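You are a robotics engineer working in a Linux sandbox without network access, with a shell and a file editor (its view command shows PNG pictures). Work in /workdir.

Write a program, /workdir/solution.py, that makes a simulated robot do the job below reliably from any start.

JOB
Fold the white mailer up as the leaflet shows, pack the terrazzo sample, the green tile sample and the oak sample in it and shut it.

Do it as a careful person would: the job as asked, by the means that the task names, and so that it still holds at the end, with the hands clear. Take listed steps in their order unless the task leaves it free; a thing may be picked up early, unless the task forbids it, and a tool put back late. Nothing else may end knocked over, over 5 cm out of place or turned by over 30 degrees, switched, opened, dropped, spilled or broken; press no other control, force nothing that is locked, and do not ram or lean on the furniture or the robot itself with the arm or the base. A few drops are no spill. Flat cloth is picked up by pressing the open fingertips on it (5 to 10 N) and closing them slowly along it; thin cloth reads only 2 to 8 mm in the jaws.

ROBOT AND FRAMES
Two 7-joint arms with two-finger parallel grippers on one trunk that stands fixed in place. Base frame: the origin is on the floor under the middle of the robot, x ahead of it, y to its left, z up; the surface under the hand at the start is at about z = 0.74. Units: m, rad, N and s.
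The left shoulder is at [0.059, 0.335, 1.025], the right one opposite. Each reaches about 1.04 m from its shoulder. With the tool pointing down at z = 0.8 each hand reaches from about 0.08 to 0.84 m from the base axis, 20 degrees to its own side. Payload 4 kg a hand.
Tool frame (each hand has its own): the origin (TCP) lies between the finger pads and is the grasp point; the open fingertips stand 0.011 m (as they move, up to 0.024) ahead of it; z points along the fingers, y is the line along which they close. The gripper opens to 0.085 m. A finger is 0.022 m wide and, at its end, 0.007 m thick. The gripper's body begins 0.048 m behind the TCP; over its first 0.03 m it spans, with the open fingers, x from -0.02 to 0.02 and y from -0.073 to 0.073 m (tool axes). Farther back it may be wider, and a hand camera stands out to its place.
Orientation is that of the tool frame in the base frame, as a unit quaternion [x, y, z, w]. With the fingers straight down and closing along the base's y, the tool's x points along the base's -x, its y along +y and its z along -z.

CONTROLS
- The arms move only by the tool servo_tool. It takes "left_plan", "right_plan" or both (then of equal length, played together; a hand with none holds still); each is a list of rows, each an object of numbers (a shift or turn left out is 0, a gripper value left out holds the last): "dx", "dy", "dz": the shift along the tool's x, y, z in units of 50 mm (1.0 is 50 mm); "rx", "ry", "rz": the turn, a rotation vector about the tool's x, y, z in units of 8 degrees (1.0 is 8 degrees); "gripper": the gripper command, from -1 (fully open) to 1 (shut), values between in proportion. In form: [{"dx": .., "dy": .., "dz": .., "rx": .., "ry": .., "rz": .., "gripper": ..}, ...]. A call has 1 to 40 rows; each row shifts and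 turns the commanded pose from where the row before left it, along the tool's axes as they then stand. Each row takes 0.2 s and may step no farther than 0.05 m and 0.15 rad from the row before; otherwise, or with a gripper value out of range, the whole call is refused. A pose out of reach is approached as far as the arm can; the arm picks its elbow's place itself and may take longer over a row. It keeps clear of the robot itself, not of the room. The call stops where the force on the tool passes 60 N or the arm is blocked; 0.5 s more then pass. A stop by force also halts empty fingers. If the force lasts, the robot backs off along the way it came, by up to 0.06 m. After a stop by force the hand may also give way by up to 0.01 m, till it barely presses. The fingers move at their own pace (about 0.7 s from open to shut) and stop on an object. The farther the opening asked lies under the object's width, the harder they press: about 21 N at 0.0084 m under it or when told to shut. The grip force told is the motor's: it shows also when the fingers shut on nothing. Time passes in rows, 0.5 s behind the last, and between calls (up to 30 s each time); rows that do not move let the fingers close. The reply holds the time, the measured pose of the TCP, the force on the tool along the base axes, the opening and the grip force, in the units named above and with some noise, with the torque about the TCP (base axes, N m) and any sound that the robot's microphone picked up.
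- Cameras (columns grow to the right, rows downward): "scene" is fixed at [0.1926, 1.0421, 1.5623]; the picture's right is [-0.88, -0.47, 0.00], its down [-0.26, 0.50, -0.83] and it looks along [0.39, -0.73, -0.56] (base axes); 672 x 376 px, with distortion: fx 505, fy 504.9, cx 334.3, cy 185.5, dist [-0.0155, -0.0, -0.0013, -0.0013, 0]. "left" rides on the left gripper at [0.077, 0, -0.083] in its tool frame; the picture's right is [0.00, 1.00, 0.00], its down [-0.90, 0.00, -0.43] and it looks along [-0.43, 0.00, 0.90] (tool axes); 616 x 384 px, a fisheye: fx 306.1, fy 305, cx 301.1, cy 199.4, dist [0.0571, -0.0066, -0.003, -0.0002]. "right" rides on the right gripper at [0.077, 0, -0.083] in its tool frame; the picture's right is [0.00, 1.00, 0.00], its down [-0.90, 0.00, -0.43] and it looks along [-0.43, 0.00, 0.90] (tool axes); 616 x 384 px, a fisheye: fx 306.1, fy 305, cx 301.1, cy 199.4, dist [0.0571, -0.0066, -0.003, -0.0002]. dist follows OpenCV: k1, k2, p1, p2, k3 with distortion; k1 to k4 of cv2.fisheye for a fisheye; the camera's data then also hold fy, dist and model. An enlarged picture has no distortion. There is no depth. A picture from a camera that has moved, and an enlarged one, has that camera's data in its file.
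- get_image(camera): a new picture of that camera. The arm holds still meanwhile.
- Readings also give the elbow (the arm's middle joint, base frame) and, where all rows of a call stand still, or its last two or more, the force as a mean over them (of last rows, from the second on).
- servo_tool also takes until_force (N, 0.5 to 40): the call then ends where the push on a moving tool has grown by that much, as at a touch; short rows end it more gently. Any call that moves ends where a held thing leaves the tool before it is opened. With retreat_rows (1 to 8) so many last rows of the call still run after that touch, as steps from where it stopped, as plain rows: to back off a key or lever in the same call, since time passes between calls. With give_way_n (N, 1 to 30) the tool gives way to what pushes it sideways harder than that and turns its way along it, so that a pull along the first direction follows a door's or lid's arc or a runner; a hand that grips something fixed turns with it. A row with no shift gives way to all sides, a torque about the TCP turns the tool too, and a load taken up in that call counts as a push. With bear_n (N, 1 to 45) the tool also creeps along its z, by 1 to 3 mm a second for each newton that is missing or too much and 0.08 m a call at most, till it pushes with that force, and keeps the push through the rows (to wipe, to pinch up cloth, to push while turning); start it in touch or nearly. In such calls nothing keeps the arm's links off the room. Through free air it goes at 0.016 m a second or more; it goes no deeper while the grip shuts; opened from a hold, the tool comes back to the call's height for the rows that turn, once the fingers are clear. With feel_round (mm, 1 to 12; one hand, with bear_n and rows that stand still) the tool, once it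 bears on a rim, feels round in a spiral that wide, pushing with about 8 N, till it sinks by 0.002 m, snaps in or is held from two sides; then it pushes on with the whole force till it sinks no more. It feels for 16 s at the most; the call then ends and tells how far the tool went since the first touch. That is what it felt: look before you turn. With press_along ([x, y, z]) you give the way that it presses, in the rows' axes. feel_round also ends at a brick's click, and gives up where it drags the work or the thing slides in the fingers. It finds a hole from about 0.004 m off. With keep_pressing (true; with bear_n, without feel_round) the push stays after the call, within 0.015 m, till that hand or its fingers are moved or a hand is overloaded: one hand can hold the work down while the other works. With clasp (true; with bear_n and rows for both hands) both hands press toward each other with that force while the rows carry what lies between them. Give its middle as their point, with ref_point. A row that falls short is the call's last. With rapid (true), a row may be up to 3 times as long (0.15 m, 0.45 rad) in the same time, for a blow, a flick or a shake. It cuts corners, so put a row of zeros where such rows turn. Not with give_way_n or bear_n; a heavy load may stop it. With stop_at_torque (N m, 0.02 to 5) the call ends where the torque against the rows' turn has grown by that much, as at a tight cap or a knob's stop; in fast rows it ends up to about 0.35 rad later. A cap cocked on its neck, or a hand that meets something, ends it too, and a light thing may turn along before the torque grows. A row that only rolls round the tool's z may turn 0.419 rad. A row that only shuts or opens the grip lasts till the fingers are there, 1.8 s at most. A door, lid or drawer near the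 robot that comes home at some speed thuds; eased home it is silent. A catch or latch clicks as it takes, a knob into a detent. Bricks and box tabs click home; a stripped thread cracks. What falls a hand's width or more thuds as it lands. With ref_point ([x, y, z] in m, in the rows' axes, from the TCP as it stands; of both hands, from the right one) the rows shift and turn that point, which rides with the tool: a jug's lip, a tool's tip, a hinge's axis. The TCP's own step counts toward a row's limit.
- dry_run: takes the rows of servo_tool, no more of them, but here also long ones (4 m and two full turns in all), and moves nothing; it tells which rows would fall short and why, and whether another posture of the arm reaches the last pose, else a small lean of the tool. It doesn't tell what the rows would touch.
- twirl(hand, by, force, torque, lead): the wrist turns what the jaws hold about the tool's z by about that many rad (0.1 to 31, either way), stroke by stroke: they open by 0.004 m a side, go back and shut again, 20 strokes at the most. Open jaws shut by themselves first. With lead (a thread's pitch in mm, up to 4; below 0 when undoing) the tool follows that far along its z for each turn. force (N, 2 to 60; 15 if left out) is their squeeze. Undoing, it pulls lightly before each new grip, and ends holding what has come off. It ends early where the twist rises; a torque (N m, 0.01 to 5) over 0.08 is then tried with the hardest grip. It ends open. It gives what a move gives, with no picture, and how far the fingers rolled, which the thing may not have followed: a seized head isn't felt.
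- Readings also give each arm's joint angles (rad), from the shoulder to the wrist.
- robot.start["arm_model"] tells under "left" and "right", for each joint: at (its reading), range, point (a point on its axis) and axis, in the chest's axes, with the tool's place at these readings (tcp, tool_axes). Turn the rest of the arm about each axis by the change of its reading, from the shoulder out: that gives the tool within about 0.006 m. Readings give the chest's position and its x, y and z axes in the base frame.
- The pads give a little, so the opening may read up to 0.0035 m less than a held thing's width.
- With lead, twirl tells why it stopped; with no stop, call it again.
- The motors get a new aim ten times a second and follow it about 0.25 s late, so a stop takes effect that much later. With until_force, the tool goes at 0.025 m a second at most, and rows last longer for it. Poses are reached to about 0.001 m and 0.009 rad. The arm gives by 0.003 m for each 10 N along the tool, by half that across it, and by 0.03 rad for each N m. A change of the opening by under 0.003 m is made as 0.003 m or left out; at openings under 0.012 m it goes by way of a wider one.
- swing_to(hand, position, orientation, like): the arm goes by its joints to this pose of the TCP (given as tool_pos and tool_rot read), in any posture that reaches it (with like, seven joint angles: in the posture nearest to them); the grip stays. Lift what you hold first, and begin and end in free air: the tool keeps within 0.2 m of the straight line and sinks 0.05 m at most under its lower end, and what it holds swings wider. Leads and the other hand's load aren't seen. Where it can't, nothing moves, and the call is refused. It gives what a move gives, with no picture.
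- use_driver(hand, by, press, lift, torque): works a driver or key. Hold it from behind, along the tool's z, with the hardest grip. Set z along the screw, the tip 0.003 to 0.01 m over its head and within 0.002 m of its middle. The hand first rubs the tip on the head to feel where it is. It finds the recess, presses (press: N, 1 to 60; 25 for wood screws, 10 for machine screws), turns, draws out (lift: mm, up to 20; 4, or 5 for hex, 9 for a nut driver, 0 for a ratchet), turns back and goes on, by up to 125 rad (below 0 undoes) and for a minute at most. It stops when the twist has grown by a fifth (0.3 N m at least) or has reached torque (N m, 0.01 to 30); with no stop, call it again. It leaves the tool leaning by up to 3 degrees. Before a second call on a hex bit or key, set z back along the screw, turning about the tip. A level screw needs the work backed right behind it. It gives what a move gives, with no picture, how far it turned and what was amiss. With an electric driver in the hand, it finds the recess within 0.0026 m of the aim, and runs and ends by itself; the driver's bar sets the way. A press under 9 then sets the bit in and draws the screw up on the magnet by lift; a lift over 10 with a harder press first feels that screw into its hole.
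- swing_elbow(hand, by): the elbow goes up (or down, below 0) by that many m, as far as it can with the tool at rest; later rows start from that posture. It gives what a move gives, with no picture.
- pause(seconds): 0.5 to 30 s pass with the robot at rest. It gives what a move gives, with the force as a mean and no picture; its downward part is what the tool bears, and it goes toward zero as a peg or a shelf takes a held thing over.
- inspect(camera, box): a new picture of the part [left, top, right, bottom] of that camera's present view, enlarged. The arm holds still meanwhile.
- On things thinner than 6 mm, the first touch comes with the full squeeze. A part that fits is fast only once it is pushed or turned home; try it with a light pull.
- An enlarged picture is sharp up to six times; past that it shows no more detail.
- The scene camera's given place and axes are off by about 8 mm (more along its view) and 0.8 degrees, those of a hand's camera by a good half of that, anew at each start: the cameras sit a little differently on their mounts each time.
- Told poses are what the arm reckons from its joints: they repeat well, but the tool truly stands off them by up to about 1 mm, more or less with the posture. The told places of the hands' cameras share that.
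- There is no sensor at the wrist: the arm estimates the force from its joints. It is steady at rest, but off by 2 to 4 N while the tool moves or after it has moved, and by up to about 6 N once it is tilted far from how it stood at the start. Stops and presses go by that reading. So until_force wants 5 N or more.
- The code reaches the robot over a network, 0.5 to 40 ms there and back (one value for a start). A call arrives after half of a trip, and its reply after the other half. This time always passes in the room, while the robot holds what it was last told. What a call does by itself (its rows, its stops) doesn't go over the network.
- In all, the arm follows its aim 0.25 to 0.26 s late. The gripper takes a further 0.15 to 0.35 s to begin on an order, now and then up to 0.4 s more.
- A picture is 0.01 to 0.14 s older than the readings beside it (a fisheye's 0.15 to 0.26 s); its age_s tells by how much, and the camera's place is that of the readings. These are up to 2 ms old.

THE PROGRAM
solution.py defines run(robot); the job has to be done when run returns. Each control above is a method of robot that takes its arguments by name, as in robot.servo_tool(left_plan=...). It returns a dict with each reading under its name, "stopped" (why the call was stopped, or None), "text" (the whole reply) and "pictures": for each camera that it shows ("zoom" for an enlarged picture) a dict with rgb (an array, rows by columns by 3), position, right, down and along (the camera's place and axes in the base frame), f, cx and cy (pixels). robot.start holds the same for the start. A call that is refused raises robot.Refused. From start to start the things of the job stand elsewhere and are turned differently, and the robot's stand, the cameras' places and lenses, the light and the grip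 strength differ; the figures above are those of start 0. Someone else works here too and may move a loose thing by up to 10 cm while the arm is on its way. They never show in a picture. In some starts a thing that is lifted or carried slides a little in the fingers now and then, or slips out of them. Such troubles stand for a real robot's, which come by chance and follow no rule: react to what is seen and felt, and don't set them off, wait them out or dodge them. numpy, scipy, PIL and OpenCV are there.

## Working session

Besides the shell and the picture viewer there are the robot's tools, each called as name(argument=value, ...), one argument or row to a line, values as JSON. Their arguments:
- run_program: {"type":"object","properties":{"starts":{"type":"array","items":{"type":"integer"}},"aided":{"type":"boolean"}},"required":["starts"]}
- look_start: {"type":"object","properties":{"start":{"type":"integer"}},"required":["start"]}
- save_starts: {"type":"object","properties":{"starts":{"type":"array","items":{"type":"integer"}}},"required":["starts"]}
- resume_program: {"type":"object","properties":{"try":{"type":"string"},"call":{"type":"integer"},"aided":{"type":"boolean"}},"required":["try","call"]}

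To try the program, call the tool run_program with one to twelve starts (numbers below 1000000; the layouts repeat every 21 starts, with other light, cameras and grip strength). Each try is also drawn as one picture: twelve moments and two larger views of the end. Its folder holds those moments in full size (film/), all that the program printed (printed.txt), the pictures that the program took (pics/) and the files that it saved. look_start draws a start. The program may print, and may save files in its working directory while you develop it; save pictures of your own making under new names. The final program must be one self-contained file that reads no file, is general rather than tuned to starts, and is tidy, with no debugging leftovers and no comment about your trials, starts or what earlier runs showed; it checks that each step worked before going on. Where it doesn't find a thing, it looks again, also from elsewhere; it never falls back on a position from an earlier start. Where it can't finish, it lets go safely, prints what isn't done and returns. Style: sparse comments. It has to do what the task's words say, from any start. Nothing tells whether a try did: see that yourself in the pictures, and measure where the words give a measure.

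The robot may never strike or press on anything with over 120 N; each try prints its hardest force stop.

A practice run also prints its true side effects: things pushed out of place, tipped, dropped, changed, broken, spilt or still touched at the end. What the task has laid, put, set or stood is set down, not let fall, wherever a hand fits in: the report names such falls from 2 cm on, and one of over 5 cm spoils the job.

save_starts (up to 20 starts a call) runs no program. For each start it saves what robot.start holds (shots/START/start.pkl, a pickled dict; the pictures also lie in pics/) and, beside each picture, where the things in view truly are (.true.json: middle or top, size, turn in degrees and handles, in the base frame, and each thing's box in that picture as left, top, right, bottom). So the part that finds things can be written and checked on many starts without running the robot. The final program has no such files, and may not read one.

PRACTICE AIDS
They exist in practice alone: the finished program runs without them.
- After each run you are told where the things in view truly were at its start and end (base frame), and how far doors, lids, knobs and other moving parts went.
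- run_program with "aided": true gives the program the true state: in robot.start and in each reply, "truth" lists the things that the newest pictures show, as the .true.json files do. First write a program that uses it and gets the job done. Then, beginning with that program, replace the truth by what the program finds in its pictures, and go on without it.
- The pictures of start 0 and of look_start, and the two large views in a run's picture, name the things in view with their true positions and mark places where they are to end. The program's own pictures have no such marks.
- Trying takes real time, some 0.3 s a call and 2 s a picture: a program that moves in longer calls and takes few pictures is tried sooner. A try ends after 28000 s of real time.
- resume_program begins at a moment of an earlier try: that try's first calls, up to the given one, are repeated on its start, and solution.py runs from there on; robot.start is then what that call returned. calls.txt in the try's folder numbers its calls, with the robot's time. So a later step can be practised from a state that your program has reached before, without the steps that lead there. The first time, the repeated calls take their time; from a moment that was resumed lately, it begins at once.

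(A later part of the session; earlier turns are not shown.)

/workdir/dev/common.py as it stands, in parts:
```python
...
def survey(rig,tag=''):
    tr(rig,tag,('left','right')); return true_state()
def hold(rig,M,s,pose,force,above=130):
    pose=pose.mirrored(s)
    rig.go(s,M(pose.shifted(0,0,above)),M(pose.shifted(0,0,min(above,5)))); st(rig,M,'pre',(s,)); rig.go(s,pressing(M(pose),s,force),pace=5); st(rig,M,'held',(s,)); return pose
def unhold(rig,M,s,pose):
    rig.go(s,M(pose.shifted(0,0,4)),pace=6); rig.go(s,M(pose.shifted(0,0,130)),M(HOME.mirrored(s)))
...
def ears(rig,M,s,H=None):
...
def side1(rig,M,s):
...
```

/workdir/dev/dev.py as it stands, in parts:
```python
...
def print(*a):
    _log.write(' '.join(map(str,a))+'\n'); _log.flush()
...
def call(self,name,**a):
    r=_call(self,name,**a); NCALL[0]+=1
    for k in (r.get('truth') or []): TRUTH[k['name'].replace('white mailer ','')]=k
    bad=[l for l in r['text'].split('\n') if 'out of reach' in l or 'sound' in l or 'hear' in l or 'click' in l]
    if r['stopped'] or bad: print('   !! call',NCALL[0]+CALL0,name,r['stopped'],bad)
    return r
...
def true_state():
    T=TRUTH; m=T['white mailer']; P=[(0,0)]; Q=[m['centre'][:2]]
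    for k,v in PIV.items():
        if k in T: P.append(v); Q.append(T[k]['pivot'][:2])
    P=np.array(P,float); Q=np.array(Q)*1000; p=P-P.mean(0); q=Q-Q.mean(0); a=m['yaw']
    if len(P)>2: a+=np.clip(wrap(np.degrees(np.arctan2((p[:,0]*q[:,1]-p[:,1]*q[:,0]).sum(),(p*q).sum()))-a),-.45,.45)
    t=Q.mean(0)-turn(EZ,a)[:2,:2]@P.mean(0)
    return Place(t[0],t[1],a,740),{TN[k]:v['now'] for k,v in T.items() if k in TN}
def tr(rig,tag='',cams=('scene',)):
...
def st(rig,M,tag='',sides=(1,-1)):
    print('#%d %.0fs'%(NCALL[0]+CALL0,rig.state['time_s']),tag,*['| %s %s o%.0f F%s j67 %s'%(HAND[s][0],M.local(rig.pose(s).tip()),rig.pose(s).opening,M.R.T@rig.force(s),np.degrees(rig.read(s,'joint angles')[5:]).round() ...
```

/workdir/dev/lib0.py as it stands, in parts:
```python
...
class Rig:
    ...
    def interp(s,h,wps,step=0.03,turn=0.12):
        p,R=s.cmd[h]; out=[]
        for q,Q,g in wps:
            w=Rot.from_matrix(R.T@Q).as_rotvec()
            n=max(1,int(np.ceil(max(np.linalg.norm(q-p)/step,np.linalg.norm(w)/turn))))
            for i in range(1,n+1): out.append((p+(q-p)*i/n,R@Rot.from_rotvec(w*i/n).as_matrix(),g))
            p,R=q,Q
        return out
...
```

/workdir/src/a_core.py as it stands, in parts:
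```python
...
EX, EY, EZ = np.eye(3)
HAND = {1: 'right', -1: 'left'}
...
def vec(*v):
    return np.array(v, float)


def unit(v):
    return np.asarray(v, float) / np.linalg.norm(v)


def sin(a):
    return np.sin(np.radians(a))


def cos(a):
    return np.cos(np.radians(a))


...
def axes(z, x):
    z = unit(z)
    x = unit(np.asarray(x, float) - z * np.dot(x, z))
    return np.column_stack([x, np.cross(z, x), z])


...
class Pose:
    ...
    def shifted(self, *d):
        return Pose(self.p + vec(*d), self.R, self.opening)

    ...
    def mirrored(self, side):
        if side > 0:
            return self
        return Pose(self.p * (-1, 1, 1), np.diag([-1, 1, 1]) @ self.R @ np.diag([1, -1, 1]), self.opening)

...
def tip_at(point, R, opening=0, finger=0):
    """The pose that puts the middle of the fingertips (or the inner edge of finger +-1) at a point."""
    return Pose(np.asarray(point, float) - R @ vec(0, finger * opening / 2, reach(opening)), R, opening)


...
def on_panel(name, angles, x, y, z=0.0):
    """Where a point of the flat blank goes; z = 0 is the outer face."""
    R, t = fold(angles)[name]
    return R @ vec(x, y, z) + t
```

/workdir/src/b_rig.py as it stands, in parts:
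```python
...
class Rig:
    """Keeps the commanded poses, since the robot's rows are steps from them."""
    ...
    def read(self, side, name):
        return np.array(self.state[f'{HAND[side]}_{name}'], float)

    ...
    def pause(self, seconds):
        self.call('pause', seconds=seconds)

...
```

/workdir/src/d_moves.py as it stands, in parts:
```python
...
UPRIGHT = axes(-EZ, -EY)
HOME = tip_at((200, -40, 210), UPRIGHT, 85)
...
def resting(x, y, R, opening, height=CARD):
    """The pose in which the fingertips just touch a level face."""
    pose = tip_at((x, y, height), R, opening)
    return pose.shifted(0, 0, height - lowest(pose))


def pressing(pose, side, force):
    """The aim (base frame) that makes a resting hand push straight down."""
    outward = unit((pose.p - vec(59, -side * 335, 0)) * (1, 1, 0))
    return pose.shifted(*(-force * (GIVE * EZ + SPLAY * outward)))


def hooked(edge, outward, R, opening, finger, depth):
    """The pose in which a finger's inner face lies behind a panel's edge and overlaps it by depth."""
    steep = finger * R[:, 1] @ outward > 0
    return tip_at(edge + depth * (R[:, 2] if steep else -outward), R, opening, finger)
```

```bash
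cd /workdir; cat dev/x1.py dev/chk.py dev/t2.py; sed -n 1,200p dev/tools.py
```

```text
def slide(rig,A,B):
    mid=A.yaw+wrap(B.yaw-A.yaw)/2; R0=turn(EZ,-mid)
    P={s:resting(*(R0@vec(0,-s*100,0))[:2],R0@axes(-EZ,EX),0) for s in HAND}
    rig.move({s:[A(P[s].shifted(0,-0,150)),A(P[s].shifted(0,0,6))] for s in HAND})
    st(rig,A,'pre'); rig.move({s:[A(pressing(P[s],14))] for s in HAND},pace=4); st(rig,A,'press')
    way=[Place(A.x+(B.x-A.x)*t,A.y+(B.y-A.y)*t,A.yaw+wrap(B.yaw-A.yaw)*t,A.z) for t in np.linspace(0,1,12)[1:]]
    rig.move({s:[W(pressing(P[s],14)) for W in way] for s in HAND},pace=12); st(rig,B,'slid')
    rig.move({s:[B(P[s].shifted(0,0,5)),B(P[s].shifted(0,0,150))] for s in HAND})
def home(rig,M,sides=(1,-1)):
    rig.move({s:[M(HOME.mirrored(s))] for s in sides})
def survey(rig,tag=''):
    tr(rig,tag,('left','right')); return true_state()
def hold(rig,M,s,pose,force):
    pose=pose.mirrored(s)
    rig.go(s,M(pose.shifted(0,0,130)),M(pose.shifted(0,0,6))); st(rig,M,'pre',(s,)); rig.go(s,M(pressing(pose,force)),pace=5); st(rig,M,'held',(s,)); return pose
def unhold(rig,M,s,pose):
    rig.go(s,M(pose.shifted(0,0,4)),pace=6); rig.go(s,M(pose.shifted(0,0,130)),M(HOME.mirrored(s)))
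def front(rig,M):
    H=hold(rig,M,-1,resting(20,30,axes((-.2,0,-1),(0,1,0)),0),30)
    R=axes((-.3,sin(25),-cos(25)),(-1,0,0))
    def at(a,out=0):
        u=vec(0,-cos(a),sin(a)); return M(hooked(on_panel('front',{'front':a},55,-120.3)+out*u,u,R,40,-1,12))
    rig.go(1,at(0,8).shifted(0,0,100),at(0,8)); st(rig,M,'hook')
    rig.go(1,*[at(a,-4) for a in (0,10,20,30)],pace=5); st(rig,M,'30'); tr(rig,'',('right',))
    rig.go(1,*[at(a) for a in range(40,153,7)],pace=8); st(rig,M,'145'); tr(rig,'',('right',))
    rig.pause(8)
    rig.go(1,*[at(a) for a in range(145,70,-10)],at(72).shifted(0,0,70),M(HOME),pace=20)
    unhold(rig,M,-1,H)
def back1(rig,M):
    H=hold(rig,M,-1,resting(20,-20,axes((0,.08,-1),(0,-1,0)),60),35)
    n=unit((20.5,59.5,0)); R=axes(-EZ*cos(6)-n*sin(6),np.cross(n,EZ)); f=int(np.sign(R[:,1]@n))
    def at(a,out):
        return M(tip_at(on_panel('back',{'back':a},*(vec(105,205.1,0)+out*n)[:2])+(0,0,1),R,85,f))
    rig.go(1,at(0,6).shifted(-60,-60,70),at(0,6).shifted(0,0,25),at(0,6).shifted(0,0,6)); rig.go(1,at(0,6),pace=3); st(rig,M,'down')
    rig.go(1,at(0,-9),pace=3); st(rig,M,'preload')
    rig.go(1,*[at(a,-9) for a in range(3,37,3)],pace=10); st(rig,M,'36'); tr(rig,'',('right',))
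    rig.go(1,at(36,10),at(25,14),at(3,8)); tr(rig,'released',('right',))
    def at2(a,out=0):
        u=vec(0,cos(a),sin(a)); return M(hooked(on_panel('back',{'back':a},105,205.1)+out*u,u,R,85,f,20))
    rig.go(1,*[at2(a,-5) for a in range(10,96,5)],pace=15); st(rig,M,'95'); tr(rig,'',('right',))
    rig.go(1,*[at2(a,0) for a in range(90,40,-10)],at2(40,20),at2(40,20).shifted(0,-70,20),M(HOME))
    unhold(rig,M,-1,H)
def back2(rig,M):
    H=hold(rig,M,-1,resting(148,-24,axes((-.38,.15,-1),(1,0,0)),26),20)
    R=axes((-.25,-.2,-1),EX); f=int(np.sign(R[1,1]))
    def at(a,out=0):
        u=vec(0,cos(a),sin(a)); return M(hooked(on_panel('back',{'back':a},103,210)+out*u,u,R,85,f,25))
    rig.go(1,at(35,12).shifted(0,-70,20),at(35,12))
    rig.go(1,*[at(a,-4) for a in range(40,151,5)],pace=15); st(rig,M,'150'); tr(rig,'',('right','scene'))
    rig.pause(8)
    rig.go(1,*[at(a) for a in range(145,70,-10)],at(72).shifted(0,-100,0),M(HOME),pace=25)
    unhold(rig,M,-1,H)
def run(robot):
    rig=Rig(robot); M,_=survey(rig)
    B=Place(497,0,-90,740); slide(rig,M,B); home(rig,B); M,_=survey(rig,'slid')
    front(rig,M); M,_=survey(rig,'front')
    back1(rig,M); M,_=survey(rig,'back1')
    back2(rig,M); M,_=survey(rig,'back2')
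# offline clearance + reach checker
import sys, pickle, glob, numpy as np, cv2
src=''.join(open(f).read()+'\n' for f in sorted(glob.glob('/workdir/src/*.py')))
exec(src)
np.set_printoptions(precision=1,suppress=True,linewidth=200)
AM=pickle.load(open('/workdir/shots/0/start.pkl','rb'))['arm_model']
def fk(h,q):
    m=AM[h]; R=np.eye(3); t=vec(0,0,1025); P=[];W=[]
    for a,p,w,x in zip(m['at'],m['point'],m['axis'],q):
        p=vec(*p)*1000; P.append(R@p+t); W.append(R@unit(w)); Q=turn(w,np.degrees(x-a)); t=t+R@(p-Q@p); R=R@Q
    return R@vec(*m['tcp'])*1000+t,R@np.array(m['tool_axes']).T,np.array(P),np.array(W)
def ik(h,pose,q):
    m=AM[h]; lo,hi=np.array(m['range']).T; q=np.array(q,float); q0=np.array(m['at'])
    for it in range(300):
        p,R,P,W=fk(h,q); e=np.r_[(pose.p-p)/300,Rotation.from_matrix(pose.R@R.T).as_rotvec()]
        J=np.r_[np.cross(W,p-P).T/300,W.T]; Ji=J.T@np.linalg.inv(J@J.T+1e-3*np.eye(6))
        pref=-.03*(q-q0)*np.array([0,0,1,0,0,0,0])-1.0*(np.maximum(q-(hi-.2),0)+np.minimum(q-(lo+.2),0))*np.array([1,1,1,0,1,1,1])
        d=Ji@e+(np.eye(7)-np.linalg.pinv(J)@J)@pref*(it<200); d*=min(1,.15/max(abs(d).max(),1e-9))
        q=np.clip(q+d,lo,hi)
        if np.linalg.norm(e)<1e-3 and abs(d).max()<2e-3: break
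    return q,np.linalg.norm(e)*300
def boxpts(c,half,R=np.eye(3),d=3):
    g=[np.linspace(-h,h,max(2,int(2*h/d)+1)) for h in half]; X=np.stack(np.meshgrid(*g),-1).reshape(-1,3)
    X=X[(np.abs(np.abs(X)-half)<1e-6).any(1)]; return X@R.T+c
def link(a,b,r,hx):
    a=vec(0,*a);b=vec(0,*b); return boxpts((a+b)/2,vec(hx,r,np.linalg.norm(b-a)/2+r*.6),axes(b-a,EX))
_c={}
def gripper(w):
    w=round(w)
    if w in _c: return _c[w]
    z=reach(w); h=w/2; P={}
    a=np.arcsin((h-5.5)/57.2); kn=(np.interp(w,[0,25,51,85],[57,61,63,65]),np.interp(w,[0,25,51,85],[-68,-74,-82,-93]))
    for s in (1,-1):
        P['pad%+d'%s]=boxpts(vec(0,s*(h+3.2),z-18.7),vec(11,3.2,18.7),d=1.6)
        P['bk%+d'%s]=boxpts(vec(0,s*(h+9.7),z-24),vec(7.5,3.2,17.5),d=2)
        m=lambda y,zz:(s*y,zz)
        P['knk%+d'%s]=np.r_[link(m(h+8,z-45),m(h+24,z-52),6,14),link(m(h+24,z-52),m(*kn),6,8),link(m(h+7.7,z-46),m(13.2,-83),6,18),link(m(*kn),m(30,-90),6,6)]
    t=np.linspace(0,6.28,50); cyl=lambda r,z0,z1:np.concatenate([np.c_[r*np.cos(t),r*np.sin(t),t*0+zz] for zz in np.arange(z0,z1+1,6)])
    P['body']=np.r_[boxpts(vec(0,0,-76),vec(12,17,27)),boxpts(vec(0,0,-88),vec(12,43,15)),cyl(37.5,-165,-103),cyl(46,-340,-165)]
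    P['box']=boxpts(vec(-45,0,-107),vec(12,17,21))
    P['cam']=np.r_[boxpts(vec(83,0,-100),vec(14,14,14),turn(EY,-25.5)),boxpts(vec(55,0,-115),vec(20,8,5),turn(EY,-25.5)),boxpts(vec(60,0,-156),vec(21,45,20),d=5)]
    _c[w]=P; return P
def slab(P,poly):
    poly=np.array(poly,float); a=poly; b=np.roll(poly,-1,0); e=b-a
    q=P[:,None,:2]-a; t=np.clip((q*e).sum(2)/(e*e).sum(1),0,1); d=np.linalg.norm(q-t[...,None]*e,axis=2).min(1)
    cr=e[:,0]*q[...,1]-e[:,1]*q[...,0]; ins=(cr>=0).all(1)|(cr<=0).all(1); d=np.where(ins,-d,d); dz=np.abs(P[:,2]-1.5)-1.5
    return np.where((d<0)&(dz<0),np.maximum(d,dz),np.hypot(np.maximum(d,0),np.maximum(dz,0)))
from scipy.spatial import cKDTree
Q={h:AM[h]['at'] for h in AM}
def nm(n): return n if isinstance(n,str) else n[0].replace(' ','')+'RL'[n[1]<0]
def check(tag,angles,poses,M=Place(530,0,-90,740),lim=6,extra={}):
    F=fold(angles); out=[]; cl={}
    for s,pose in poses.items():
        h=HAND[s]; q,e=ik(h,M(pose),Q[h]); Q[h]=q; _,_,P,_=fk(h,q)
        out.append('%s[j4 %d j6 %d j7 %d%s]'%(h[0],*np.degrees(q[[3,5,6]]),' MISS %d'%e if e>1 else ''))
        G={k:v@pose.R.T+pose.p for k,v in gripper(pose.opening).items()}
        arm=np.concatenate([np.linspace(P[i],P[j],12) for i,j in((3,5),(1,3))]); cl[s]=(np.concatenate(list(G.values())),M.local(arm))
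        for k,v in G.items():
            if v[:,2].min()<lim: out.append('%s/table %.0f'%(k,v[:,2].min()))
            for n,(R,t) in F.items():
                L=(v-t)@R
                if abs(R[2,2])>.999 and abs(t[2])<.1 and k[:3]!='pad' or np.abs(L[:,2]-1.5).min()>lim+2: continue
                L=L[np.abs(L[:,2]-1.5)<lim+2]; d=slab(L,PANELS[n][3]).min()
                if d<lim: out.append('%s/%s %.1f'%(k,nm(n),d))
            for n,(c,half) in extra.items():
                d=np.abs(v-c)-half; d=np.where((d<0).all(1),d.max(1),np.linalg.norm(np.maximum(d,0),axis=1)).min()
                if d<lim: out.append('%s/%s %.1f'%(k,n,d))
    if len(cl)==2:
        d=cKDTree(cl[1][0]).query(cl[-1][0])[0].min(); d2=min(cKDTree(cl[s][1]).query(cl[-s][0])[0].min()-46 for s in cl)
        out.append('hands %.0f arm %.0f'%(d,d2))
    print(tag,' '.join(out))
from chk import *
import chk
M0=Place(530,0,-90,740)
def warm(side,pose):
    h=HAND[side]; q=AM[h]['at']; p,R,_,_=fk(h,q); a,b=split(R,side),split(M0(pose).R,side)
    for t in np.linspace(0,1,14): q,e=ik(h,Pose(p+(M0(pose).p-p)*t,join(a+(b-a)*t,side),0),q)
    chk.Q[h]=q
if __name__=='__main__':
  n=unit((20.5,59.5,0))
  H=tip_at((-20,-22,3),axes((0,.1,-1),(0,-1,0)),60); warm(-1,H)
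  for cam in (1,-1):
    R=axes(-EZ*cos(8)-n*sin(8),cam*np.cross(n,EZ)); f=int(np.sign(R[:,1]@n))
    for th in (0,20,35):
        a={'front':86,'back':th}; P=tip_at(on_panel('back',a,105,205.1)+(0,0,.3),R,85,f)
        if th==0: warm(1,P)
        check('cam%d th%d'%(cam,th),a,{1:P,-1:H})
  R=axes((-.35,-.25,-1),EX); f=int(np.sign(R[1,1]))
  H2=tip_at((-156,0,3),axes((.15,0,-1),(-1,0,0)),60)
  for th in (13,40,70,95,46,70,95,120,145):
    a={'front':86,'back':th}; p=on_panel('back',a,100,205); rad=vec(0,cos(th),sin(th))
    P=tip_at(p+20*R[:,2] if rad@R[:,1]*f>0 else p-20*rad,R,50,f)
    if th==13: warm(1,P)
    if th==46: H=H2; warm(-1,H)
    check('th%d'%th,a,{1:P,-1:H})
  print('ears')
  H=tip_at((-30,-18,3),axes((0.1,.05,-1),(0,-1,0)),60); warm(-1,H)
  R=axes((-sin(60),0,-cos(60)),EZ)
  for ph in (45,70,90,120,147):
    a={'front':86,'back':86,('front ear',1):ph,('back ear',1):ph}
    P=tip_at((90+38*cos(ph),0,18),R,max(0,2*(51.6-1.5-38*sin(ph)-6.5)))
    if ph==45: warm(1,P)
    check('ph%d o%d'%(ph,P.opening),a,{1:P,-1:H})
import cv2, json, glob, numpy as np, sys
sys.path.insert(0,'/workdir/dev')
from lib0 import *
def load(f):
    p=json.load(open(f[:-4]+'.json')); p={k:(np.array(v) if isinstance(v,list) else v) for k,v in p.items()}
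    p['rgb']=cv2.imread(f)[:,:,::-1].copy(); return p
def ortho(pic,o,ex,ey,xs,ys):
    X,Y=np.meshgrid(xs,ys); P=o+X.reshape(-1,1)*ex+Y.reshape(-1,1)*ey
    uv=project(pic,P).astype(np.float32).reshape(*X.shape,2)
    im=cv2.remap(pic['rgb'],uv[...,0],uv[...,1],cv2.INTER_LINEAR)
    h,w=pic['rgb'].shape[:2]; ok=(uv[...,0]>1)&(uv[...,0]<w-2)&(uv[...,1]>1)&(uv[...,1]<h-2)
    return im,ok
```

```bash
cd /workdir; cat > dev/x6.py <<'E'
def back(rig,M):
    H=hold(rig,M,-1,resting(20,-23,axes((0,.2,-1),(0,-1,0)),0),35)
    n=unit((20.5,59.5,0)); R=axes(-EZ*cos(6)-n*sin(6),np.cross(n,EZ)); f=int(np.sign(R[:,1]@n))
    def at(a,out,dz=0):
        return M(tip_at(on_panel('back',{'back':a},*(vec(105,205.1,0)+out*n)[:2])+(0,0,dz),R,85,f))
    rig.go(1,at(0,7).shifted(-60,-60,70),at(0,7).shifted(0,0,25),at(0,7).shifted(0,0,6)); rig.go(1,at(0,7),pace=3)
    rig.go(1,at(0,-3),pace=3); st(rig,M,'preload',(1,))
    rig.go(1,*[at(b,np.interp(b,[0,36,65,95],[-3,-3,-2,-2])) for b in np.arange(0,109,3)[1:]],pace=10); tr(rig,'108',('scene','right'))
    rig.pause(3)
    rig.go(1,*[at(b,-2) for b in range(100,35,-10)],at(36,25)); tr(rig,'rel',('scene','right'))
    rig.go(-1,M(H.shifted(0,0,3)),pace=5)
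    H=hold(rig,M,-1,resting(200,0,axes((-.2,0,-1),(0,-1,0)),0),40,3)
    R=axes((-.25,-.15,-1),EX); f=int(np.sign(R[1,1]))
    def at(a,out=0):
        u=vec(0,cos(a),sin(a)); return M(hooked(on_panel('back',{'back':a},103,210)+out*u,u,R,85,f,np.interp(a,[40,100,150],[25,14,12])))
    rig.go(1,at(35,14))
    rig.go(1,*[at(b) for b in np.arange(35,161,5)],pace=15); st(rig,M,'160',(1,)); tr(rig,'',('scene','right','left'))
    rig.pause(12)
    rig.go(1,*[at(a) for a in range(155,75,-10)],at(78).shifted(0,-100,0),M(HOME),pace=25); tr(rig,'back rest',('scene','right'))
    R=axes((-.3,sin(25),-cos(25)),(-1,0,0))
    def at(a,out=0):
        u=vec(0,-cos(a),sin(a)); return M(hooked(on_panel('front',{'front':a},45,-120.3)+out*u,u,R,40,-1,12))
    rig.go(1,at(0,8).shifted(0,0,100),at(0,8)); st(rig,M,'hook')
    rig.go(1,*[at(a,-4) for a in (0,10,20,30)],pace=5); tr(rig,'',('right',))
    rig.go(1,*[at(a) for a in range(40,160,7)],pace=8); st(rig,M,'159'); tr(rig,'',('right','scene'))
    rig.pause(12)
    rig.go(1,*[at(a) for a in range(152,78,-10)],at(80).shifted(0,0,70),M(HOME),pace=20); tr(rig,'front rest',('scene','right'))
    return H
def side2(rig,M,s):
    H=hold(rig,M,-s,resting(200,0,axes((-.2,0,-1),(0,-1,0)),0),30); cam=(HAND[s],'scene')
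    def go(*P,**k): rig.go(s,*[M(p.mirrored(s)) for p in P],**k)
    f=-int(np.sign(UPRIGHT[0,1]))
    def at(x,z,w=85): return tip_at((x,-3,z),UPRIGHT,w,f)
    go(at(235,190),at(235,80))
    go(*[at(93+13+120*cos(a),120*sin(a)) for a in range(40,91,10)],pace=15)
    go(*[at(90-52*sin(a)+np.interp(a,[0,60,90],[13,7,3]),72+50*cos(a)) for a in range(15,91,15)],pace=10); st(rig,M,'level',(s,)); tr(rig,'',cam)
    go(at(42,55),at(47,35),pace=6); tr(rig,'down',cam)
    for w in (60,40,25,15,0):
        go(tip_at((90,-3,32),UPRIGHT,w),pace=5); go(tip_at((90,-3,32),UPRIGHT,w)); st(rig,M,'w%d grip %s'%(w,rig.read(s,'grip_force')),(s,)); tr(rig,'',cam)
    rig.pause(3)
    go(tip_at((90,-3,32),UPRIGHT,30)); go(tip_at((90,-3,32),UPRIGHT,60)); tr(rig,'open',cam)
    go(tip_at((90,-3,150),UPRIGHT,60),HOME)
    unhold(rig,M,-s,H)
def run(robot):
    rig=Rig(robot); M,_=survey(rig)
    H=back(rig,M); M=true_state()[0]
    ears(rig,M,1,H); M,_=survey(rig)
    ears(rig,M,-1); M,_=survey(rig)
    side1(rig,M,1); M,_=survey(rig)
    side2(rig,M,1); M,_=survey(rig)
E
dev/b x6.py 9
```

```text
(no output)
```

resume_program(
  try="runs/014_start8",
  call=9,
  aided=true,
)

```text
start 8: the program ran to its end; ended at 260 s after 159 calls; force stops 0; side effects: none; picture: runs/023_start8/film.png
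truly, at the start (base frame, m): white mailer middle [0.545, 0.001, 0.741], turned -82.0 degrees; terrazzo sample middle [0.824, -0.17, 0.748], turned 51.0 degrees; white mailer inside top [0.549, 0.001, 0.743], turned -82.0 degrees; green tile sample middle [0.622, -0.301, 0.748], turned 170.0 degrees; oak sample middle [0.793, 0.312, 0.748], turned 171.0 degrees; white mailer right inner wall middle [0.575, -0.2, 0.741], turned to -0.0 degrees (shut 90.0, open 0.0); white mailer right wall top middle [0.569, -0.163, 0.741], turned to -0.0 degrees (shut 90.0, open 0.0); white mailer right front ear middle [0.478, -0.123, 0.741], turned to -0.0 degrees (shut 90.0, open 0.0); white mailer right outer wall middle [0.564, -0.126, 0.741], turned to -0.0 degrees (shut 90.0, open 0.0); white mailer left front ear middle [0.445, 0.1, 0.741], turned to -0.0 degrees (shut 90.0, open 0.0); white mailer left inner wall middle [0.516, 0.201, 0.741], turned to -0.0 degrees (shut 90.0, open 0.0); white mailer left wall top middle [0.521, 0.165, 0.741], turned to -0.0 degrees (shut 90.0, open 0.0); white mailer left outer wall middle [0.526, 0.127, 0.741], turned to -0.0 degrees (shut 90.0, open 0.0); white mailer right back ear middle [0.645, -0.098, 0.741], turned to 0.0 degrees (shut 90.0, open 0.0); white mailer front wall middle [0.46, -0.012, 0.741], turned to -0.0 degrees (shut 90.0, open 0.0); white mailer left back ear middle [0.612, 0.124, 0.741], turned to 0.0 degrees (shut 90.0, open 0.0)
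truly, at the end (base frame, m): white mailer middle [0.69, 0.044, 0.741], turned -89.0 degrees; terrazzo sample middle [0.824, -0.17, 0.748], turned 51.0 degrees; white mailer inside top [0.694, 0.044, 0.743], turned -89.0 degrees; green tile sample middle [0.622, -0.301, 0.748], turned 170.0 degrees; oak sample middle [0.793, 0.312, 0.748], turned 171.0 degrees; white mailer left lid wing middle [0.768, 0.153, 0.838], turned to 0.0 degrees (shut 90.0, open 0.0); white mailer right lid wing middle [0.772, -0.062, 0.838], turned to 1.3 degrees (shut 90.0, open 0.0); white mailer tuck flap middle [0.739, 0.045, 0.913], turned to 1.5 degrees (shut 90.0, open 0.0); white mailer right inner wall middle [0.695, -0.159, 0.742], turned to 0.0 degrees (shut 90.0, open 0.0); white mailer right wall top middle [0.694, -0.122, 0.742], turned to -0.0 degrees (shut 90.0, open 0.0); white mailer right front ear middle [0.608, -0.071, 0.746], turned to 0.4 degrees (shut 90.0, open 0.0); white mailer right outer wall middle [0.693, -0.084, 0.742], turned to 0.0 degrees (shut 90.0, open 0.0); white mailer left inner wall middle [0.685, 0.246, 0.743], turned to 0.9 degrees (shut 90.0, open 0.0); white mailer left wall top middle [0.686, 0.21, 0.742], turned to 1.0 degrees (shut 90.0, open 0.0); white mailer right back ear middle [0.766, -0.067, 0.766], turned to 0.0 degrees (shut 90.0, open 0.0); white mailer left back ear middle [0.758, 0.157, 0.769], turned to 12.1 degrees (shut 90.0, open 0.0)
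truly, parts that move: white mailer right inner wall turns from 90 (shut) to 0 (open) degrees: -0 at the start, -0.6 to 0.4 on the way, 0 at the end; white mailer right wall top turns from 90 (shut) to 0 (open) degrees: -0 at the start, -0.6 to -0 on the way, -0 at the end; white mailer right front ear turns from 90 (shut) to 0 (open) degrees: -0 at the start, -0.6 to 0.5 on the way, 0.4 at the end; white mailer right outer wall turns from 90 (shut) to 0 (open) degrees: -0 at the start, -0.1 to 2.1 on the way, 0 at the end; white mailer left front ear turns from 90 (shut) to 0 (open) degrees: -0 at the start, -0 to 0.7 on the way, 0.6 at the end; white mailer left inner wall turns from 90 (shut) to 0 (open) degrees: -0 at the start, -0 to 3.4 on the way, 0.9 at the end; white mailer left wall top turns from 90 (shut) to 0 (open) degrees: -0 at the start, -0.5 to 3.2 on the way, 1 at the end; white mailer left outer wall turns from 90 (shut) to 0 (open) degrees: -0 at the start, -2.4 to 2.7 on the way, -0 at the end
```

```bash
cd /workdir; dev/l
```

```text
#11  T:  [0.505, 0.0, 0.742] -88.0 0
#12 20s pre | l [-18.9 -22.7   9.6] o0 F[3.  0.1 1.7] j67 [37 99]
#13 22s held | l [-20.9 -23.    4.4] o0 F[-3.2 -4.5 36.7] j67 [35 98]
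#16 33s preload | r [ 92.  166.2   5.3] o86 F[-0.3  9.2  0.5] j67 [  74 -123]
#19 108 T: back=100 lid=11 wingR=6 [0.505, -0.001, 0.741] -88.0 0
#23 rel T: back=39 [0.505, -0.001, 0.741] -88.0 0
#25 50s pre | l [-199.9    0.5    7.1] o0 F[ 0.2 -0.9  1.2] j67 [ 35 134]
#26 51s held | l [-200.3   -0.     2.4] o0 F[-2.  -6.  47.9] j67 [ 33 134]
#28 58s 160 | r [ 104.6 -128.6   59.3] o85 F[0.1 1.6 1.7] j67 [ 36 -96]
#31  T: back=139 beL=-5 lid=35 wingR=13 [0.505, -0.001, 0.742] -88.0 0
#36 back rest T: back=83 beL=-1 wingR=2 [0.505, -0.001, 0.742] -88.0 0
#37 87s hook | r [  43.  -106.5   -3.2] o40 F[-0.9 -0.2 -0.2] j67 [-31  33] | l [-200.2    0.1    2.4] o0 F[-2.  -5.7 47.3] j67 [ 33 134]
#39  T: back=83 front=2 beL=-1 innerL=3 outerL=2 topL=3 [0.508, 0.001, 0.763] -87.0 8
#40 95s 159 | r [49.6 14.7 27.5] o41 F[ 5.  -4.7 -1.2] j67 [-9 28] | l [-198.4    8.1    2.6] o0 F[ 1.   5.1 41.8] j67 [ 32 133]
#42  T: back=83 front=22 beL=-1 innerL=2 outerL=3 topL=2 [0.586, 0.02, 0.757] -66.0 7
   !! call 44 servo_tool stopped in row 5 (right hand): the held thing left the tool; the commanded pose is now the measured one []
#46 front rest T: back=82 front=9 beL=-1 lid=18 [0.585, 0.019, 0.742] -66.0 0
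#48 116s ear | r [ 88.3 -26.1  16.6] o0 F[-0.1 -0.2 -1. ] j67 [79 99]
#50  T: back=82 front=7 beL=-1 beR=-1 wingR=2 [0.585, 0.019, 0.742] -67.0 0
#53 rest T: back=82 front=7 beL=-1 beR=-1 wingR=2 [0.585, 0.019, 0.742] -67.0 0
   !! call 54 servo_tool None ['right hand out of reach, approached as far as the arm can: row 2 (row 2: joint 4 at its end (1 is at the shoulder); short by 0.01 m and 0.0 rad)']
   !! call 55 servo_tool None ['right hand out of reach, approached as far as the arm can: row 2 (row 2: joint 4 at its end (1 is at the shoulder); short by 0.008 m and 0.0 rad)']
#55 120s ear | r [151.4  26.6  17.4] o0 F[ 0.3  1.7 -2.3] j67 [107 112]
#57  T: back=82 front=7 beL=-1 beR=-1 wingR=2 [0.585, 0.019, 0.742] -67.0 0
#60 rest T: back=82 front=7 beL=-1 beR=-1 wingR=2 [0.585, 0.019, 0.742] -67.0 0
#63 97 T: back=82 front=7 beL=-1 beR=-1 wingR=2 [0.585, 0.019, 0.742] -67.0 0
#65 126s in | r [41.7  0.7 17.4] o30 F[-0.2  0.6 -1.6] j67 [76 98]
#67 in T: back=76 front=7 beL=-1 beR=-2 wingR=2 [0.586, 0.019, 0.741] -66.0 0
#72 out T: back=76 front=7 beL=-1 wingR=2 [0.586, 0.019, 0.742] -66.0 0
#76  T: back=76 front=7 beL=-1 beR=-2 wingR=2 [0.587, 0.019, 0.741] -66.0 0
#77 146s pre | r [199.8   0.5  10. ] o0 F[-0.5 -0.3 -0.7] j67 [ 80 164]
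#78 148s held | r [199.5  -0.5   2.5] o0 F[-0.9 -3.4 27.7] j67 [ 78 164]
#80 156s ear | l [-81.9 -13.9  41.2] o0 F[-4.  -1.9  2.4] j67 [-10 103]
#82  T: back=76 front=7 beL=-1 beR=-2 [0.587, 0.019, 0.742] -66.0 0
#85 rest T: back=76 front=7 beL=-1 beR=-2 [0.587, 0.019, 0.742] -66.0 0
#87 164s ear | l [-82.4  36.4  41.8] o0 F[-6.6 -1.8  2.6] j67 [ -1 102]
#89  T: back=128 beL=2 innerL=1 topL=1 beR=-1 wingR=1 [0.586, 0.019, 0.742] -66.0 0
#92 rest T: back=83 front=7 beL=1 innerL=1 topL=1 beR=-1 [0.585, 0.019, 0.742] -66.0 0
#95 97 T: back=78 front=7 innerL=1 topL=1 beR=-1 [0.585, 0.019, 0.741] -66.0 0
#97 172s in | l [-48.7  23.   47.6] o32 F[-33.4   0.2  17.7] j67 [-12  98]
#99 in T: back=100 front=11 beL=27 outerL=-2 topL=2 lid=16 beR=-1 [0.613, 0.009, 0.743] -73.0 1
#104 out T: back=83 front=7 lid=16 beR=-1 wingR=1 [0.613, 0.011, 0.742] -73.0 0
#108  T: back=82 front=7 innerL=1 lid=16 beR=-1 wingR=1 [0.609, 0.018, 0.741] -72.0 0
#109 192s pre | l [-19.2   5.5  33.7] o0 F[-0.2 -2.7  8.1] j67 [ 56 108]
#110 194s held | l [-22.    2.7  14.8] o0 F[-0.5 -1.7  3. ] j67 [ 54 107]
#112 198s preload | r [200.6 -24.3   2.4] o60 F[-0.  -1.  -1.3] j67 [ 76 150]
#113 201s 29 | r [181.6 -24.1  73.5] o60 F[-0.   0.9 -0.9] j67 [ 81 155]
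#115  T: back=56 front=7 lid=100 wingR=1 tuck=3 [0.686, 0.032, 0.741] -90.0 0
#118 rest T: back=57 front=7 lid=99 wingR=1 tuck=3 [0.687, 0.032, 0.741] -90.0 0
#119 205s preload | r [200.5 -23.8   3.1] o60 F[-0.1  2.1  0. ] j67 [ 76 149]
#120 212s 95 | r [ 57.7 -23.8 149.9] o60 F[-1.1  1.3 -0.9] j67 [ 77 154]
#122  T: back=59 front=7 beL=12 lid=98 wingR=1 tuck=3 [0.687, 0.032, 0.741] -90.0 0
#128  T: back=52 front=7 topL=1 lid=65 wingR=1 tuck=2 [0.688, 0.032, 0.741] -90.0 0
#129 226s pre | l [-199.7   12.9   36.2] o0 F[ 0.4 -1.9  2.8] j67 [ 65 157]
#130 228s held | l [-199.8    9.9   13.4] o0 F[ 1.  -0.2  1. ] j67 [ 62 157]
#133 236s level | r [82.8 -2.4 73.4] o85 F[-1.6  1.7 -1.1] j67 [ 88 136]
#135  T: back=47 front=7 beL=12 topL=1 lid=64 wingR=1 [0.69, 0.044, 0.741] -89.0 0
#138 down T: back=47 front=7 beL=12 topL=1 wingR=1 [0.69, 0.044, 0.741] -89.0 0
#140 240s w60 grip 0.0 | r [89.3 -2.1 33.6] o60 F[-0.7 -0.6 -1.4] j67 [ 85 135]
#142  T: back=47 front=7 beL=12 topL=1 wingR=1 [0.69, 0.044, 0.741] -89.0 0
#144 242s w40 grip 0.0 | r [89.2 -2.1 32.6] o40 F[-0.9 -1.3 -1.2] j67 [ 85 135]
#146  T: back=47 front=7 beL=12 topL=1 wingR=1 [0.69, 0.044, 0.741] -89.0 0
#148 244s w25 grip 0.1 | r [89.4 -1.9 33.4] o25 F[-1.3 -0.9 -1.3] j67 [ 86 135]
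#150  T: back=47 front=7 beL=12 topL=1 wingR=1 [0.69, 0.044, 0.741] -89.0 0
#152 246s w15 grip 0.0 | r [89.4 -1.9 33. ] o15 F[-1.3 -0.9 -1.3] j67 [ 86 135]
#154  T: back=47 front=7 beL=12 topL=1 wingR=1 [0.69, 0.044, 0.741] -89.0 0
#156 248s w0 grip 23.2 | r [89.4 -1.8 33.2] o0 F[-1.4 -1.  -0.9] j67 [ 86 135]
#158  T: back=47 front=7 beL=12 topL=1 wingR=1 [0.69, 0.044, 0.741] -89.0 0
#163 open T: back=47 front=7 beL=12 topL=1 wingR=1 [0.69, 0.044, 0.741] -89.0 0
#168  T: back=48 front=8 beL=12 topL=1 wingR=1 tuck=2 [0.69, 0.044, 0.741] -89.0 0
```

```bash
cd /workdir
cat > dev/x7.py <<'E'
def upright(rig,M):
    R=axes((0,.3,-1),-EY)
    P=lambda y: M(tip_at((30,y,50),R))
    rig.go(1,P(-90).shifted(0,0,60),P(-90)); rig.go(1,P(-60),pace=5); st(rig,M,'front',(1,)); tr(rig,'',('scene','right'))
    rig.go(1,P(-85),P(-85).shifted(0,0,100))
    R=axes((-.25,-.15,-1),EX); f=int(np.sign(R[1,1]))
    def at(a,out=0):
        u=vec(0,cos(a),sin(a)); return M(hooked(on_panel('back',{'back':a},103,210)+out*u,u,R,85,f,20))
    rig.go(1,at(60,30).shifted(-100,0,60),at(60,30),at(60)); rig.go(1,*[at(b) for b in np.arange(65,106,5)],pace=15); tr(rig,'back',('scene','right'))
    rig.go(1,*[at(b) for b in np.arange(100,70,-5)],at(72,40),M(HOME),pace=20); tr(rig,'rest',('scene','right'))
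def side2(rig,M,s):
    H=hold(rig,M,-s,resting(200,0,axes((-.2,0,-1),(0,-1,0)),0),30); cam=(HAND[s],'scene')
    upright(rig,M)
    def go(*P,**k): rig.go(s,*[M(p.mirrored(s)) for p in P],**k)
    f=-int(np.sign(UPRIGHT[0,1]))
    def at(x,z,w=85): return tip_at((x,-3,z),UPRIGHT,w,f)
    go(at(235,190),at(235,80))
    go(*[at(93+13+120*cos(a),120*sin(a)) for a in range(40,91,10)],pace=15); tr(rig,'up',cam)
    go(*[at(90-52*sin(a)+np.interp(a,[0,60,90],[13,7,3]),72+50*cos(a)) for a in range(15,91,15)],pace=10); st(rig,M,'level',(s,)); tr(rig,'',cam)
    go(at(42,55),at(47,35),pace=6); tr(rig,'down',cam)
    for w in (60,40,25,15,0):
        go(tip_at((90,-3,32),UPRIGHT,w),pace=5); go(tip_at((90,-3,32),UPRIGHT,w)); st(rig,M,'w%d grip %s'%(w,rig.read(s,'grip_force')),(s,)); tr(rig,'',cam)
    rig.pause(3)
    go(tip_at((90,-3,32),UPRIGHT,30)); go(tip_at((90,-3,32),UPRIGHT,60)); tr(rig,'open',cam)
    go(tip_at((90,-3,150),UPRIGHT,60),HOME)
    unhold(rig,M,-s,H)
def run(robot):
    rig=Rig(robot); M,_=survey(rig)
    side2(rig,M,1); M,_=survey(rig)
E
dev/b x7.py 153
```

```text
(no output)
```

resume_program(
  try="runs/020_start8",
  call=153,
  aided=true,
)

```text
start 8: the program ran to its end; ended at 312 s after 57 calls; force stops 0; side effects: none; picture: runs/024_start8/film.png
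truly, at the start (base frame, m): white mailer middle [0.545, 0.001, 0.741], turned -82.0 degrees; terrazzo sample middle [0.824, -0.17, 0.748], turned 51.0 degrees; white mailer inside top [0.549, 0.001, 0.743], turned -82.0 degrees; green tile sample middle [0.622, -0.301, 0.748], turned 170.0 degrees; oak sample middle [0.793, 0.312, 0.748], turned 171.0 degrees; white mailer right inner wall middle [0.575, -0.2, 0.741], turned to -0.0 degrees (shut 90.0, open 0.0); white mailer right wall top middle [0.569, -0.163, 0.741], turned to -0.0 degrees (shut 90.0, open 0.0); white mailer right front ear middle [0.478, -0.123, 0.741], turned to -0.0 degrees (shut 90.0, open 0.0); white mailer right outer wall middle [0.564, -0.126, 0.741], turned to -0.0 degrees (shut 90.0, open 0.0); white mailer left front ear middle [0.445, 0.1, 0.741], turned to -0.0 degrees (shut 90.0, open 0.0); white mailer left inner wall middle [0.516, 0.201, 0.741], turned to -0.0 degrees (shut 90.0, open 0.0); white mailer left wall top middle [0.521, 0.165, 0.741], turned to -0.0 degrees (shut 90.0, open 0.0); white mailer left outer wall middle [0.526, 0.127, 0.741], turned to -0.0 degrees (shut 90.0, open 0.0); white mailer right back ear middle [0.645, -0.098, 0.741], turned to 0.0 degrees (shut 90.0, open 0.0); white mailer front wall middle [0.46, -0.012, 0.741], turned to -0.0 degrees (shut 90.0, open 0.0); white mailer left back ear middle [0.612, 0.124, 0.741], turned to 0.0 degrees (shut 90.0, open 0.0)
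truly, at the end (base frame, m): white mailer middle [0.501, -0.002, 0.741], turned -88.0 degrees; terrazzo sample middle [0.824, -0.17, 0.748], turned 51.0 degrees; white mailer inside top [0.505, -0.002, 0.743], turned -88.0 degrees; green tile sample middle [0.622, -0.301, 0.748], turned 170.0 degrees; oak sample middle [0.793, 0.312, 0.748], turned 171.0 degrees; white mailer right lid wing middle [0.568, -0.107, 0.859], turned to 1.4 degrees (shut 90.0, open 0.0); white mailer left lid wing middle [0.561, 0.108, 0.859], turned to 0.0 degrees (shut 90.0, open 0.0); white mailer right wall top middle [0.505, -0.092, 0.812], turned to 69.4 degrees (shut 90.0, open 0.0); white mailer left front ear middle [0.466, 0.087, 0.776], turned to 89.2 degrees (shut 90.0, open 0.0); white mailer right front ear middle [0.473, -0.093, 0.776], turned to 89.5 degrees (shut 90.0, open 0.0); white mailer right outer wall middle [0.505, -0.095, 0.776], turned to 89.8 degrees (shut 90.0, open 0.0); white mailer right inner wall middle [0.504, -0.088, 0.779], turned to 109.1 degrees (shut 90.0, open 0.0); white mailer left inner wall middle [0.493, 0.201, 0.741], turned to 0.3 degrees (shut 90.0, open 0.0); white mailer right back ear middle [0.538, -0.091, 0.777], turned to 89.5 degrees (shut 90.0, open 0.0); white mailer tuck flap middle [0.569, 0.001, 0.94], turned to -0.0 degrees (shut 90.0, open 0.0); white mailer left back ear middle [0.531, 0.091, 0.777], turned to 86.5 degrees (shut 90.0, open 0.0)
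truly, parts that move: white mailer right inner wall turns from 90 (shut) to 0 (open) degrees: -0 at the start, -0 to 110.1 on the way, 109.1 at the end; white mailer right wall top turns from 90 (shut) to 0 (open) degrees: -0 at the start, -0 to 83.2 on the way, 69.4 at the end; white mailer right front ear turns from 90 (shut) to 0 (open) degrees: -0 at the start, -0 to 90.1 on the way, 89.5 at the end; white mailer right outer wall turns from 90 (shut) to 0 (open) degrees: -0 at the start, -0 to 90.3 on the way, 89.8 at the end; white mailer left front ear turns from 90 (shut) to 0 (open) degrees: -0 at the start, -0 to 89.3 on the way, 89.2 at the end; white mailer left inner wall turns from 90 (shut) to 0 (open) degrees: -0 at the start, -0 to 0.4 on the way, 0.3 at the end; white mailer left wall top turns from 90 (shut) to 0 (open) degrees: -0 at the start, -0.4 to -0 on the way, -0.3 at the end; white mailer left outer wall turns from 90 (shut) to 0 (open) degrees: -0 at the start, -0.2 to 0.5 on the way, 0 at the end
```

```bash
cd /workdir; dev/l 's/ \[0.5.*//'
```

```text
#155  T: back=75 front=78 beL=86 feL=89 beR=86 feR=89 innerR=3 wingR=1 outerR=44 topR=9
#156 249s pre | l [-199.5   -0.1    8.4] o0 F[ 0.5 -1.7  2.6] j67 [ 34 135]
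#157 250s held | l [-200.    -0.3    2.5] o0 F[-2.  -5.1 35.3] j67 [ 32 134]
#159 255s front | r [ 31.  -60.4  49.6] o0 F[-0.7 -0.3 -0.1] j67 [49 79]
#161  T: back=74 front=93 beL=86 feL=89 beR=86 feR=89 outerR=44 topR=9
#166 back T: back=93 front=87 beL=86 feL=89 lid=17 feR=89 innerR=3 wingR=6 topR=9
#170 rest T: back=81 front=86 beL=86 feL=89 innerR=3 wingR=1 topR=9
#174 up T: back=82 front=86 beL=86 feL=89 beR=88 feR=89 innerR=4 wingR=1 outerR=84 topR=12
#175 286s level | r [83.5 -3.4 72.9] o86 F[0.4 1.7 0.7] j67 [ 67 112]
#177  T: back=81 front=85 lid=5 beR=90 feR=90 innerR=14 wingR=1 outerR=90 topR=76
#180 down T: back=82 front=86 beR=90 feR=90 innerR=52 wingR=1 outerR=90 topR=81
#182 291s w60 grip 0.5 | r [89.7 -3.8 31.3] o60 F[-0.8  0.8  0.4] j67 [ 63 111]
#184  T: back=82 front=86 beR=89 feR=89 innerR=64 wingR=1 outerR=89 topR=82
#186 293s w40 grip 0.9 | r [89.8 -3.8 31.3] o41 F[-2.   1.2 -1. ] j67 [ 64 111]
#188  T: back=82 front=86 beR=89 feR=89 innerR=74 wingR=1 outerR=89 topR=82
#190 295s w25 grip 1.1 | r [89.5 -3.7 30.7] o25 F[-3.   0.4 -2. ] j67 [ 64 112]
#192  T: back=82 front=86 beR=89 feR=89 innerR=83 wingR=1 outerR=89 topR=83
#194 297s w15 grip 4.5 | r [88.2 -3.8 31.2] o17 F[-4.2  0.2 -0.5] j67 [ 64 112]
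#196  T: back=82 front=86 beR=89 feR=89 innerR=91 wingR=1 outerR=89 topR=79
#198 299s w0 grip 16.7 | r [90.9 -3.5 31.7] o10 F[ 0.3 -1.   1.1] j67 [ 64 111]
#200  T: back=82 front=86 beR=90 feR=90 innerR=110 wingR=1 outerR=90 topR=70
#205 open T: back=82 front=86 beR=90 feR=90 innerR=109 wingR=1 outerR=90 topR=69
#210  T: back=82 front=85 beL=86 feL=89 beR=90 feR=90 innerR=109 wingR=1 outerR=90 topR=69
```

```bash
cd /workdir
cat > dev/x8.py <<'E'
def run(robot):
    rig=Rig(robot); M,_=survey(rig); s=1
    def go(*P,**k): rig.go(s,*[M(p.mirrored(s)) for p in P],**k)
    z=rig.call('inspect',camera='right',box=[380,120,560,240])
    P=tip_at((88,-3,74),UPRIGHT,0)
    go(P.shifted(0,0,80),P.shifted(0,0,4))
    for F in (5,10,18,26,35):
        rig.go(s,pressing(M(P),s,F),pace=3); st(rig,M,'F%d'%F,(s,)); print(rig.state['text'][-150:].replace('\n',' / '), [k for k in rig.state if 'left' not in k and 'right' not in k]); tr(rig,'',('scene','left'))
    rig.pause(4)
    go(P.shifted(0,0,6),pace=5); tr(rig,'off',('scene','left'))
    go(P.shifted(0,0,100),HOME); survey(rig)
    z=rig.call('inspect',camera='left',box=[40,120,220,240])
E
dev/b x8.py 210
```

```text
(no output)
```

resume_program(
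  try="runs/024_start8",
  call=210,
  aided=true,
)

```text
start 8: the program ran to its end; ended at 328 s after 27 calls; force stops 0; side effects: none; picture: runs/025_start8/film.png
truly, at the start (base frame, m): white mailer middle [0.545, 0.001, 0.741], turned -82.0 degrees; terrazzo sample middle [0.824, -0.17, 0.748], turned 51.0 degrees; white mailer inside top [0.549, 0.001, 0.743], turned -82.0 degrees; green tile sample middle [0.622, -0.301, 0.748], turned 170.0 degrees; oak sample middle [0.793, 0.312, 0.748], turned 171.0 degrees; white mailer right inner wall middle [0.575, -0.2, 0.741], turned to -0.0 degrees (shut 90.0, open 0.0); white mailer right wall top middle [0.569, -0.163, 0.741], turned to -0.0 degrees (shut 90.0, open 0.0); white mailer right front ear middle [0.478, -0.123, 0.741], turned to -0.0 degrees (shut 90.0, open 0.0); white mailer right outer wall middle [0.564, -0.126, 0.741], turned to -0.0 degrees (shut 90.0, open 0.0); white mailer left front ear middle [0.445, 0.1, 0.741], turned to -0.0 degrees (shut 90.0, open 0.0); white mailer left inner wall middle [0.516, 0.201, 0.741], turned to -0.0 degrees (shut 90.0, open 0.0); white mailer left wall top middle [0.521, 0.165, 0.741], turned to -0.0 degrees (shut 90.0, open 0.0); white mailer left outer wall middle [0.526, 0.127, 0.741], turned to -0.0 degrees (shut 90.0, open 0.0); white mailer right back ear middle [0.645, -0.098, 0.741], turned to 0.0 degrees (shut 90.0, open 0.0); white mailer front wall middle [0.46, -0.012, 0.741], turned to -0.0 degrees (shut 90.0, open 0.0); white mailer left back ear middle [0.612, 0.124, 0.741], turned to 0.0 degrees (shut 90.0, open 0.0)
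truly, at the end (base frame, m): white mailer middle [0.501, -0.002, 0.741], turned -88.0 degrees; terrazzo sample middle [0.824, -0.17, 0.748], turned 51.0 degrees; white mailer inside top [0.505, -0.002, 0.743], turned -88.0 degrees; green tile sample middle [0.622, -0.301, 0.748], turned 170.0 degrees; oak sample middle [0.793, 0.312, 0.748], turned 171.0 degrees; white mailer left lid wing middle [0.561, 0.108, 0.859], turned to 0.0 degrees (shut 90.0, open 0.0); white mailer right lid wing middle [0.569, -0.107, 0.859], turned to 1.4 degrees (shut 90.0, open 0.0); white mailer right wall top middle [0.505, -0.092, 0.812], turned to 69.8 degrees (shut 90.0, open 0.0); white mailer left front ear middle [0.466, 0.087, 0.776], turned to 89.2 degrees (shut 90.0, open 0.0); white mailer right front ear middle [0.473, -0.093, 0.776], turned to 89.5 degrees (shut 90.0, open 0.0); white mailer right outer wall middle [0.505, -0.095, 0.776], turned to 89.8 degrees (shut 90.0, open 0.0); white mailer right inner wall middle [0.505, -0.088, 0.779], turned to 108.4 degrees (shut 90.0, open 0.0); white mailer left inner wall middle [0.493, 0.201, 0.742], turned to 0.3 degrees (shut 90.0, open 0.0); white mailer left back ear middle [0.531, 0.091, 0.777], turned to 86.4 degrees (shut 90.0, open 0.0); white mailer left wall top middle [0.495, 0.164, 0.742], turned to -0.3 degrees (shut 90.0, open 0.0); white mailer tuck flap middle [0.569, 0.001, 0.94], turned to -0.0 degrees (shut 90.0, open 0.0)
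truly, parts that move: white mailer right inner wall turns from 90 (shut) to 0 (open) degrees: -0 at the start, -0 to 110.1 on the way, 108.4 at the end; white mailer right wall top turns from 90 (shut) to 0 (open) degrees: -0 at the start, -0 to 83.2 on the way, 69.8 at the end; white mailer right front ear turns from 90 (shut) to 0 (open) degrees: -0 at the start, -0 to 90.1 on the way, 89.5 at the end; white mailer right outer wall turns from 90 (shut) to 0 (open) degrees: -0 at the start, -0 to 90.3 on the way, 89.8 at the end; white mailer left front ear turns from 90 (shut) to 0 (open) degrees: -0 at the start, -0 to 89.3 on the way, 89.2 at the end; white mailer left inner wall turns from 90 (shut) to 0 (open) degrees: -0 at the start, -0 to 0.4 on the way, 0.3 at the end; white mailer left wall top turns from 90 (shut) to 0 (open) degrees: -0 at the start, -0.4 to -0 on the way, -0.3 at the end; white mailer left outer wall turns from 90 (shut) to 0 (open) degrees: -0 at the start, -0.2 to 0.5 on the way, 0 at the end
```

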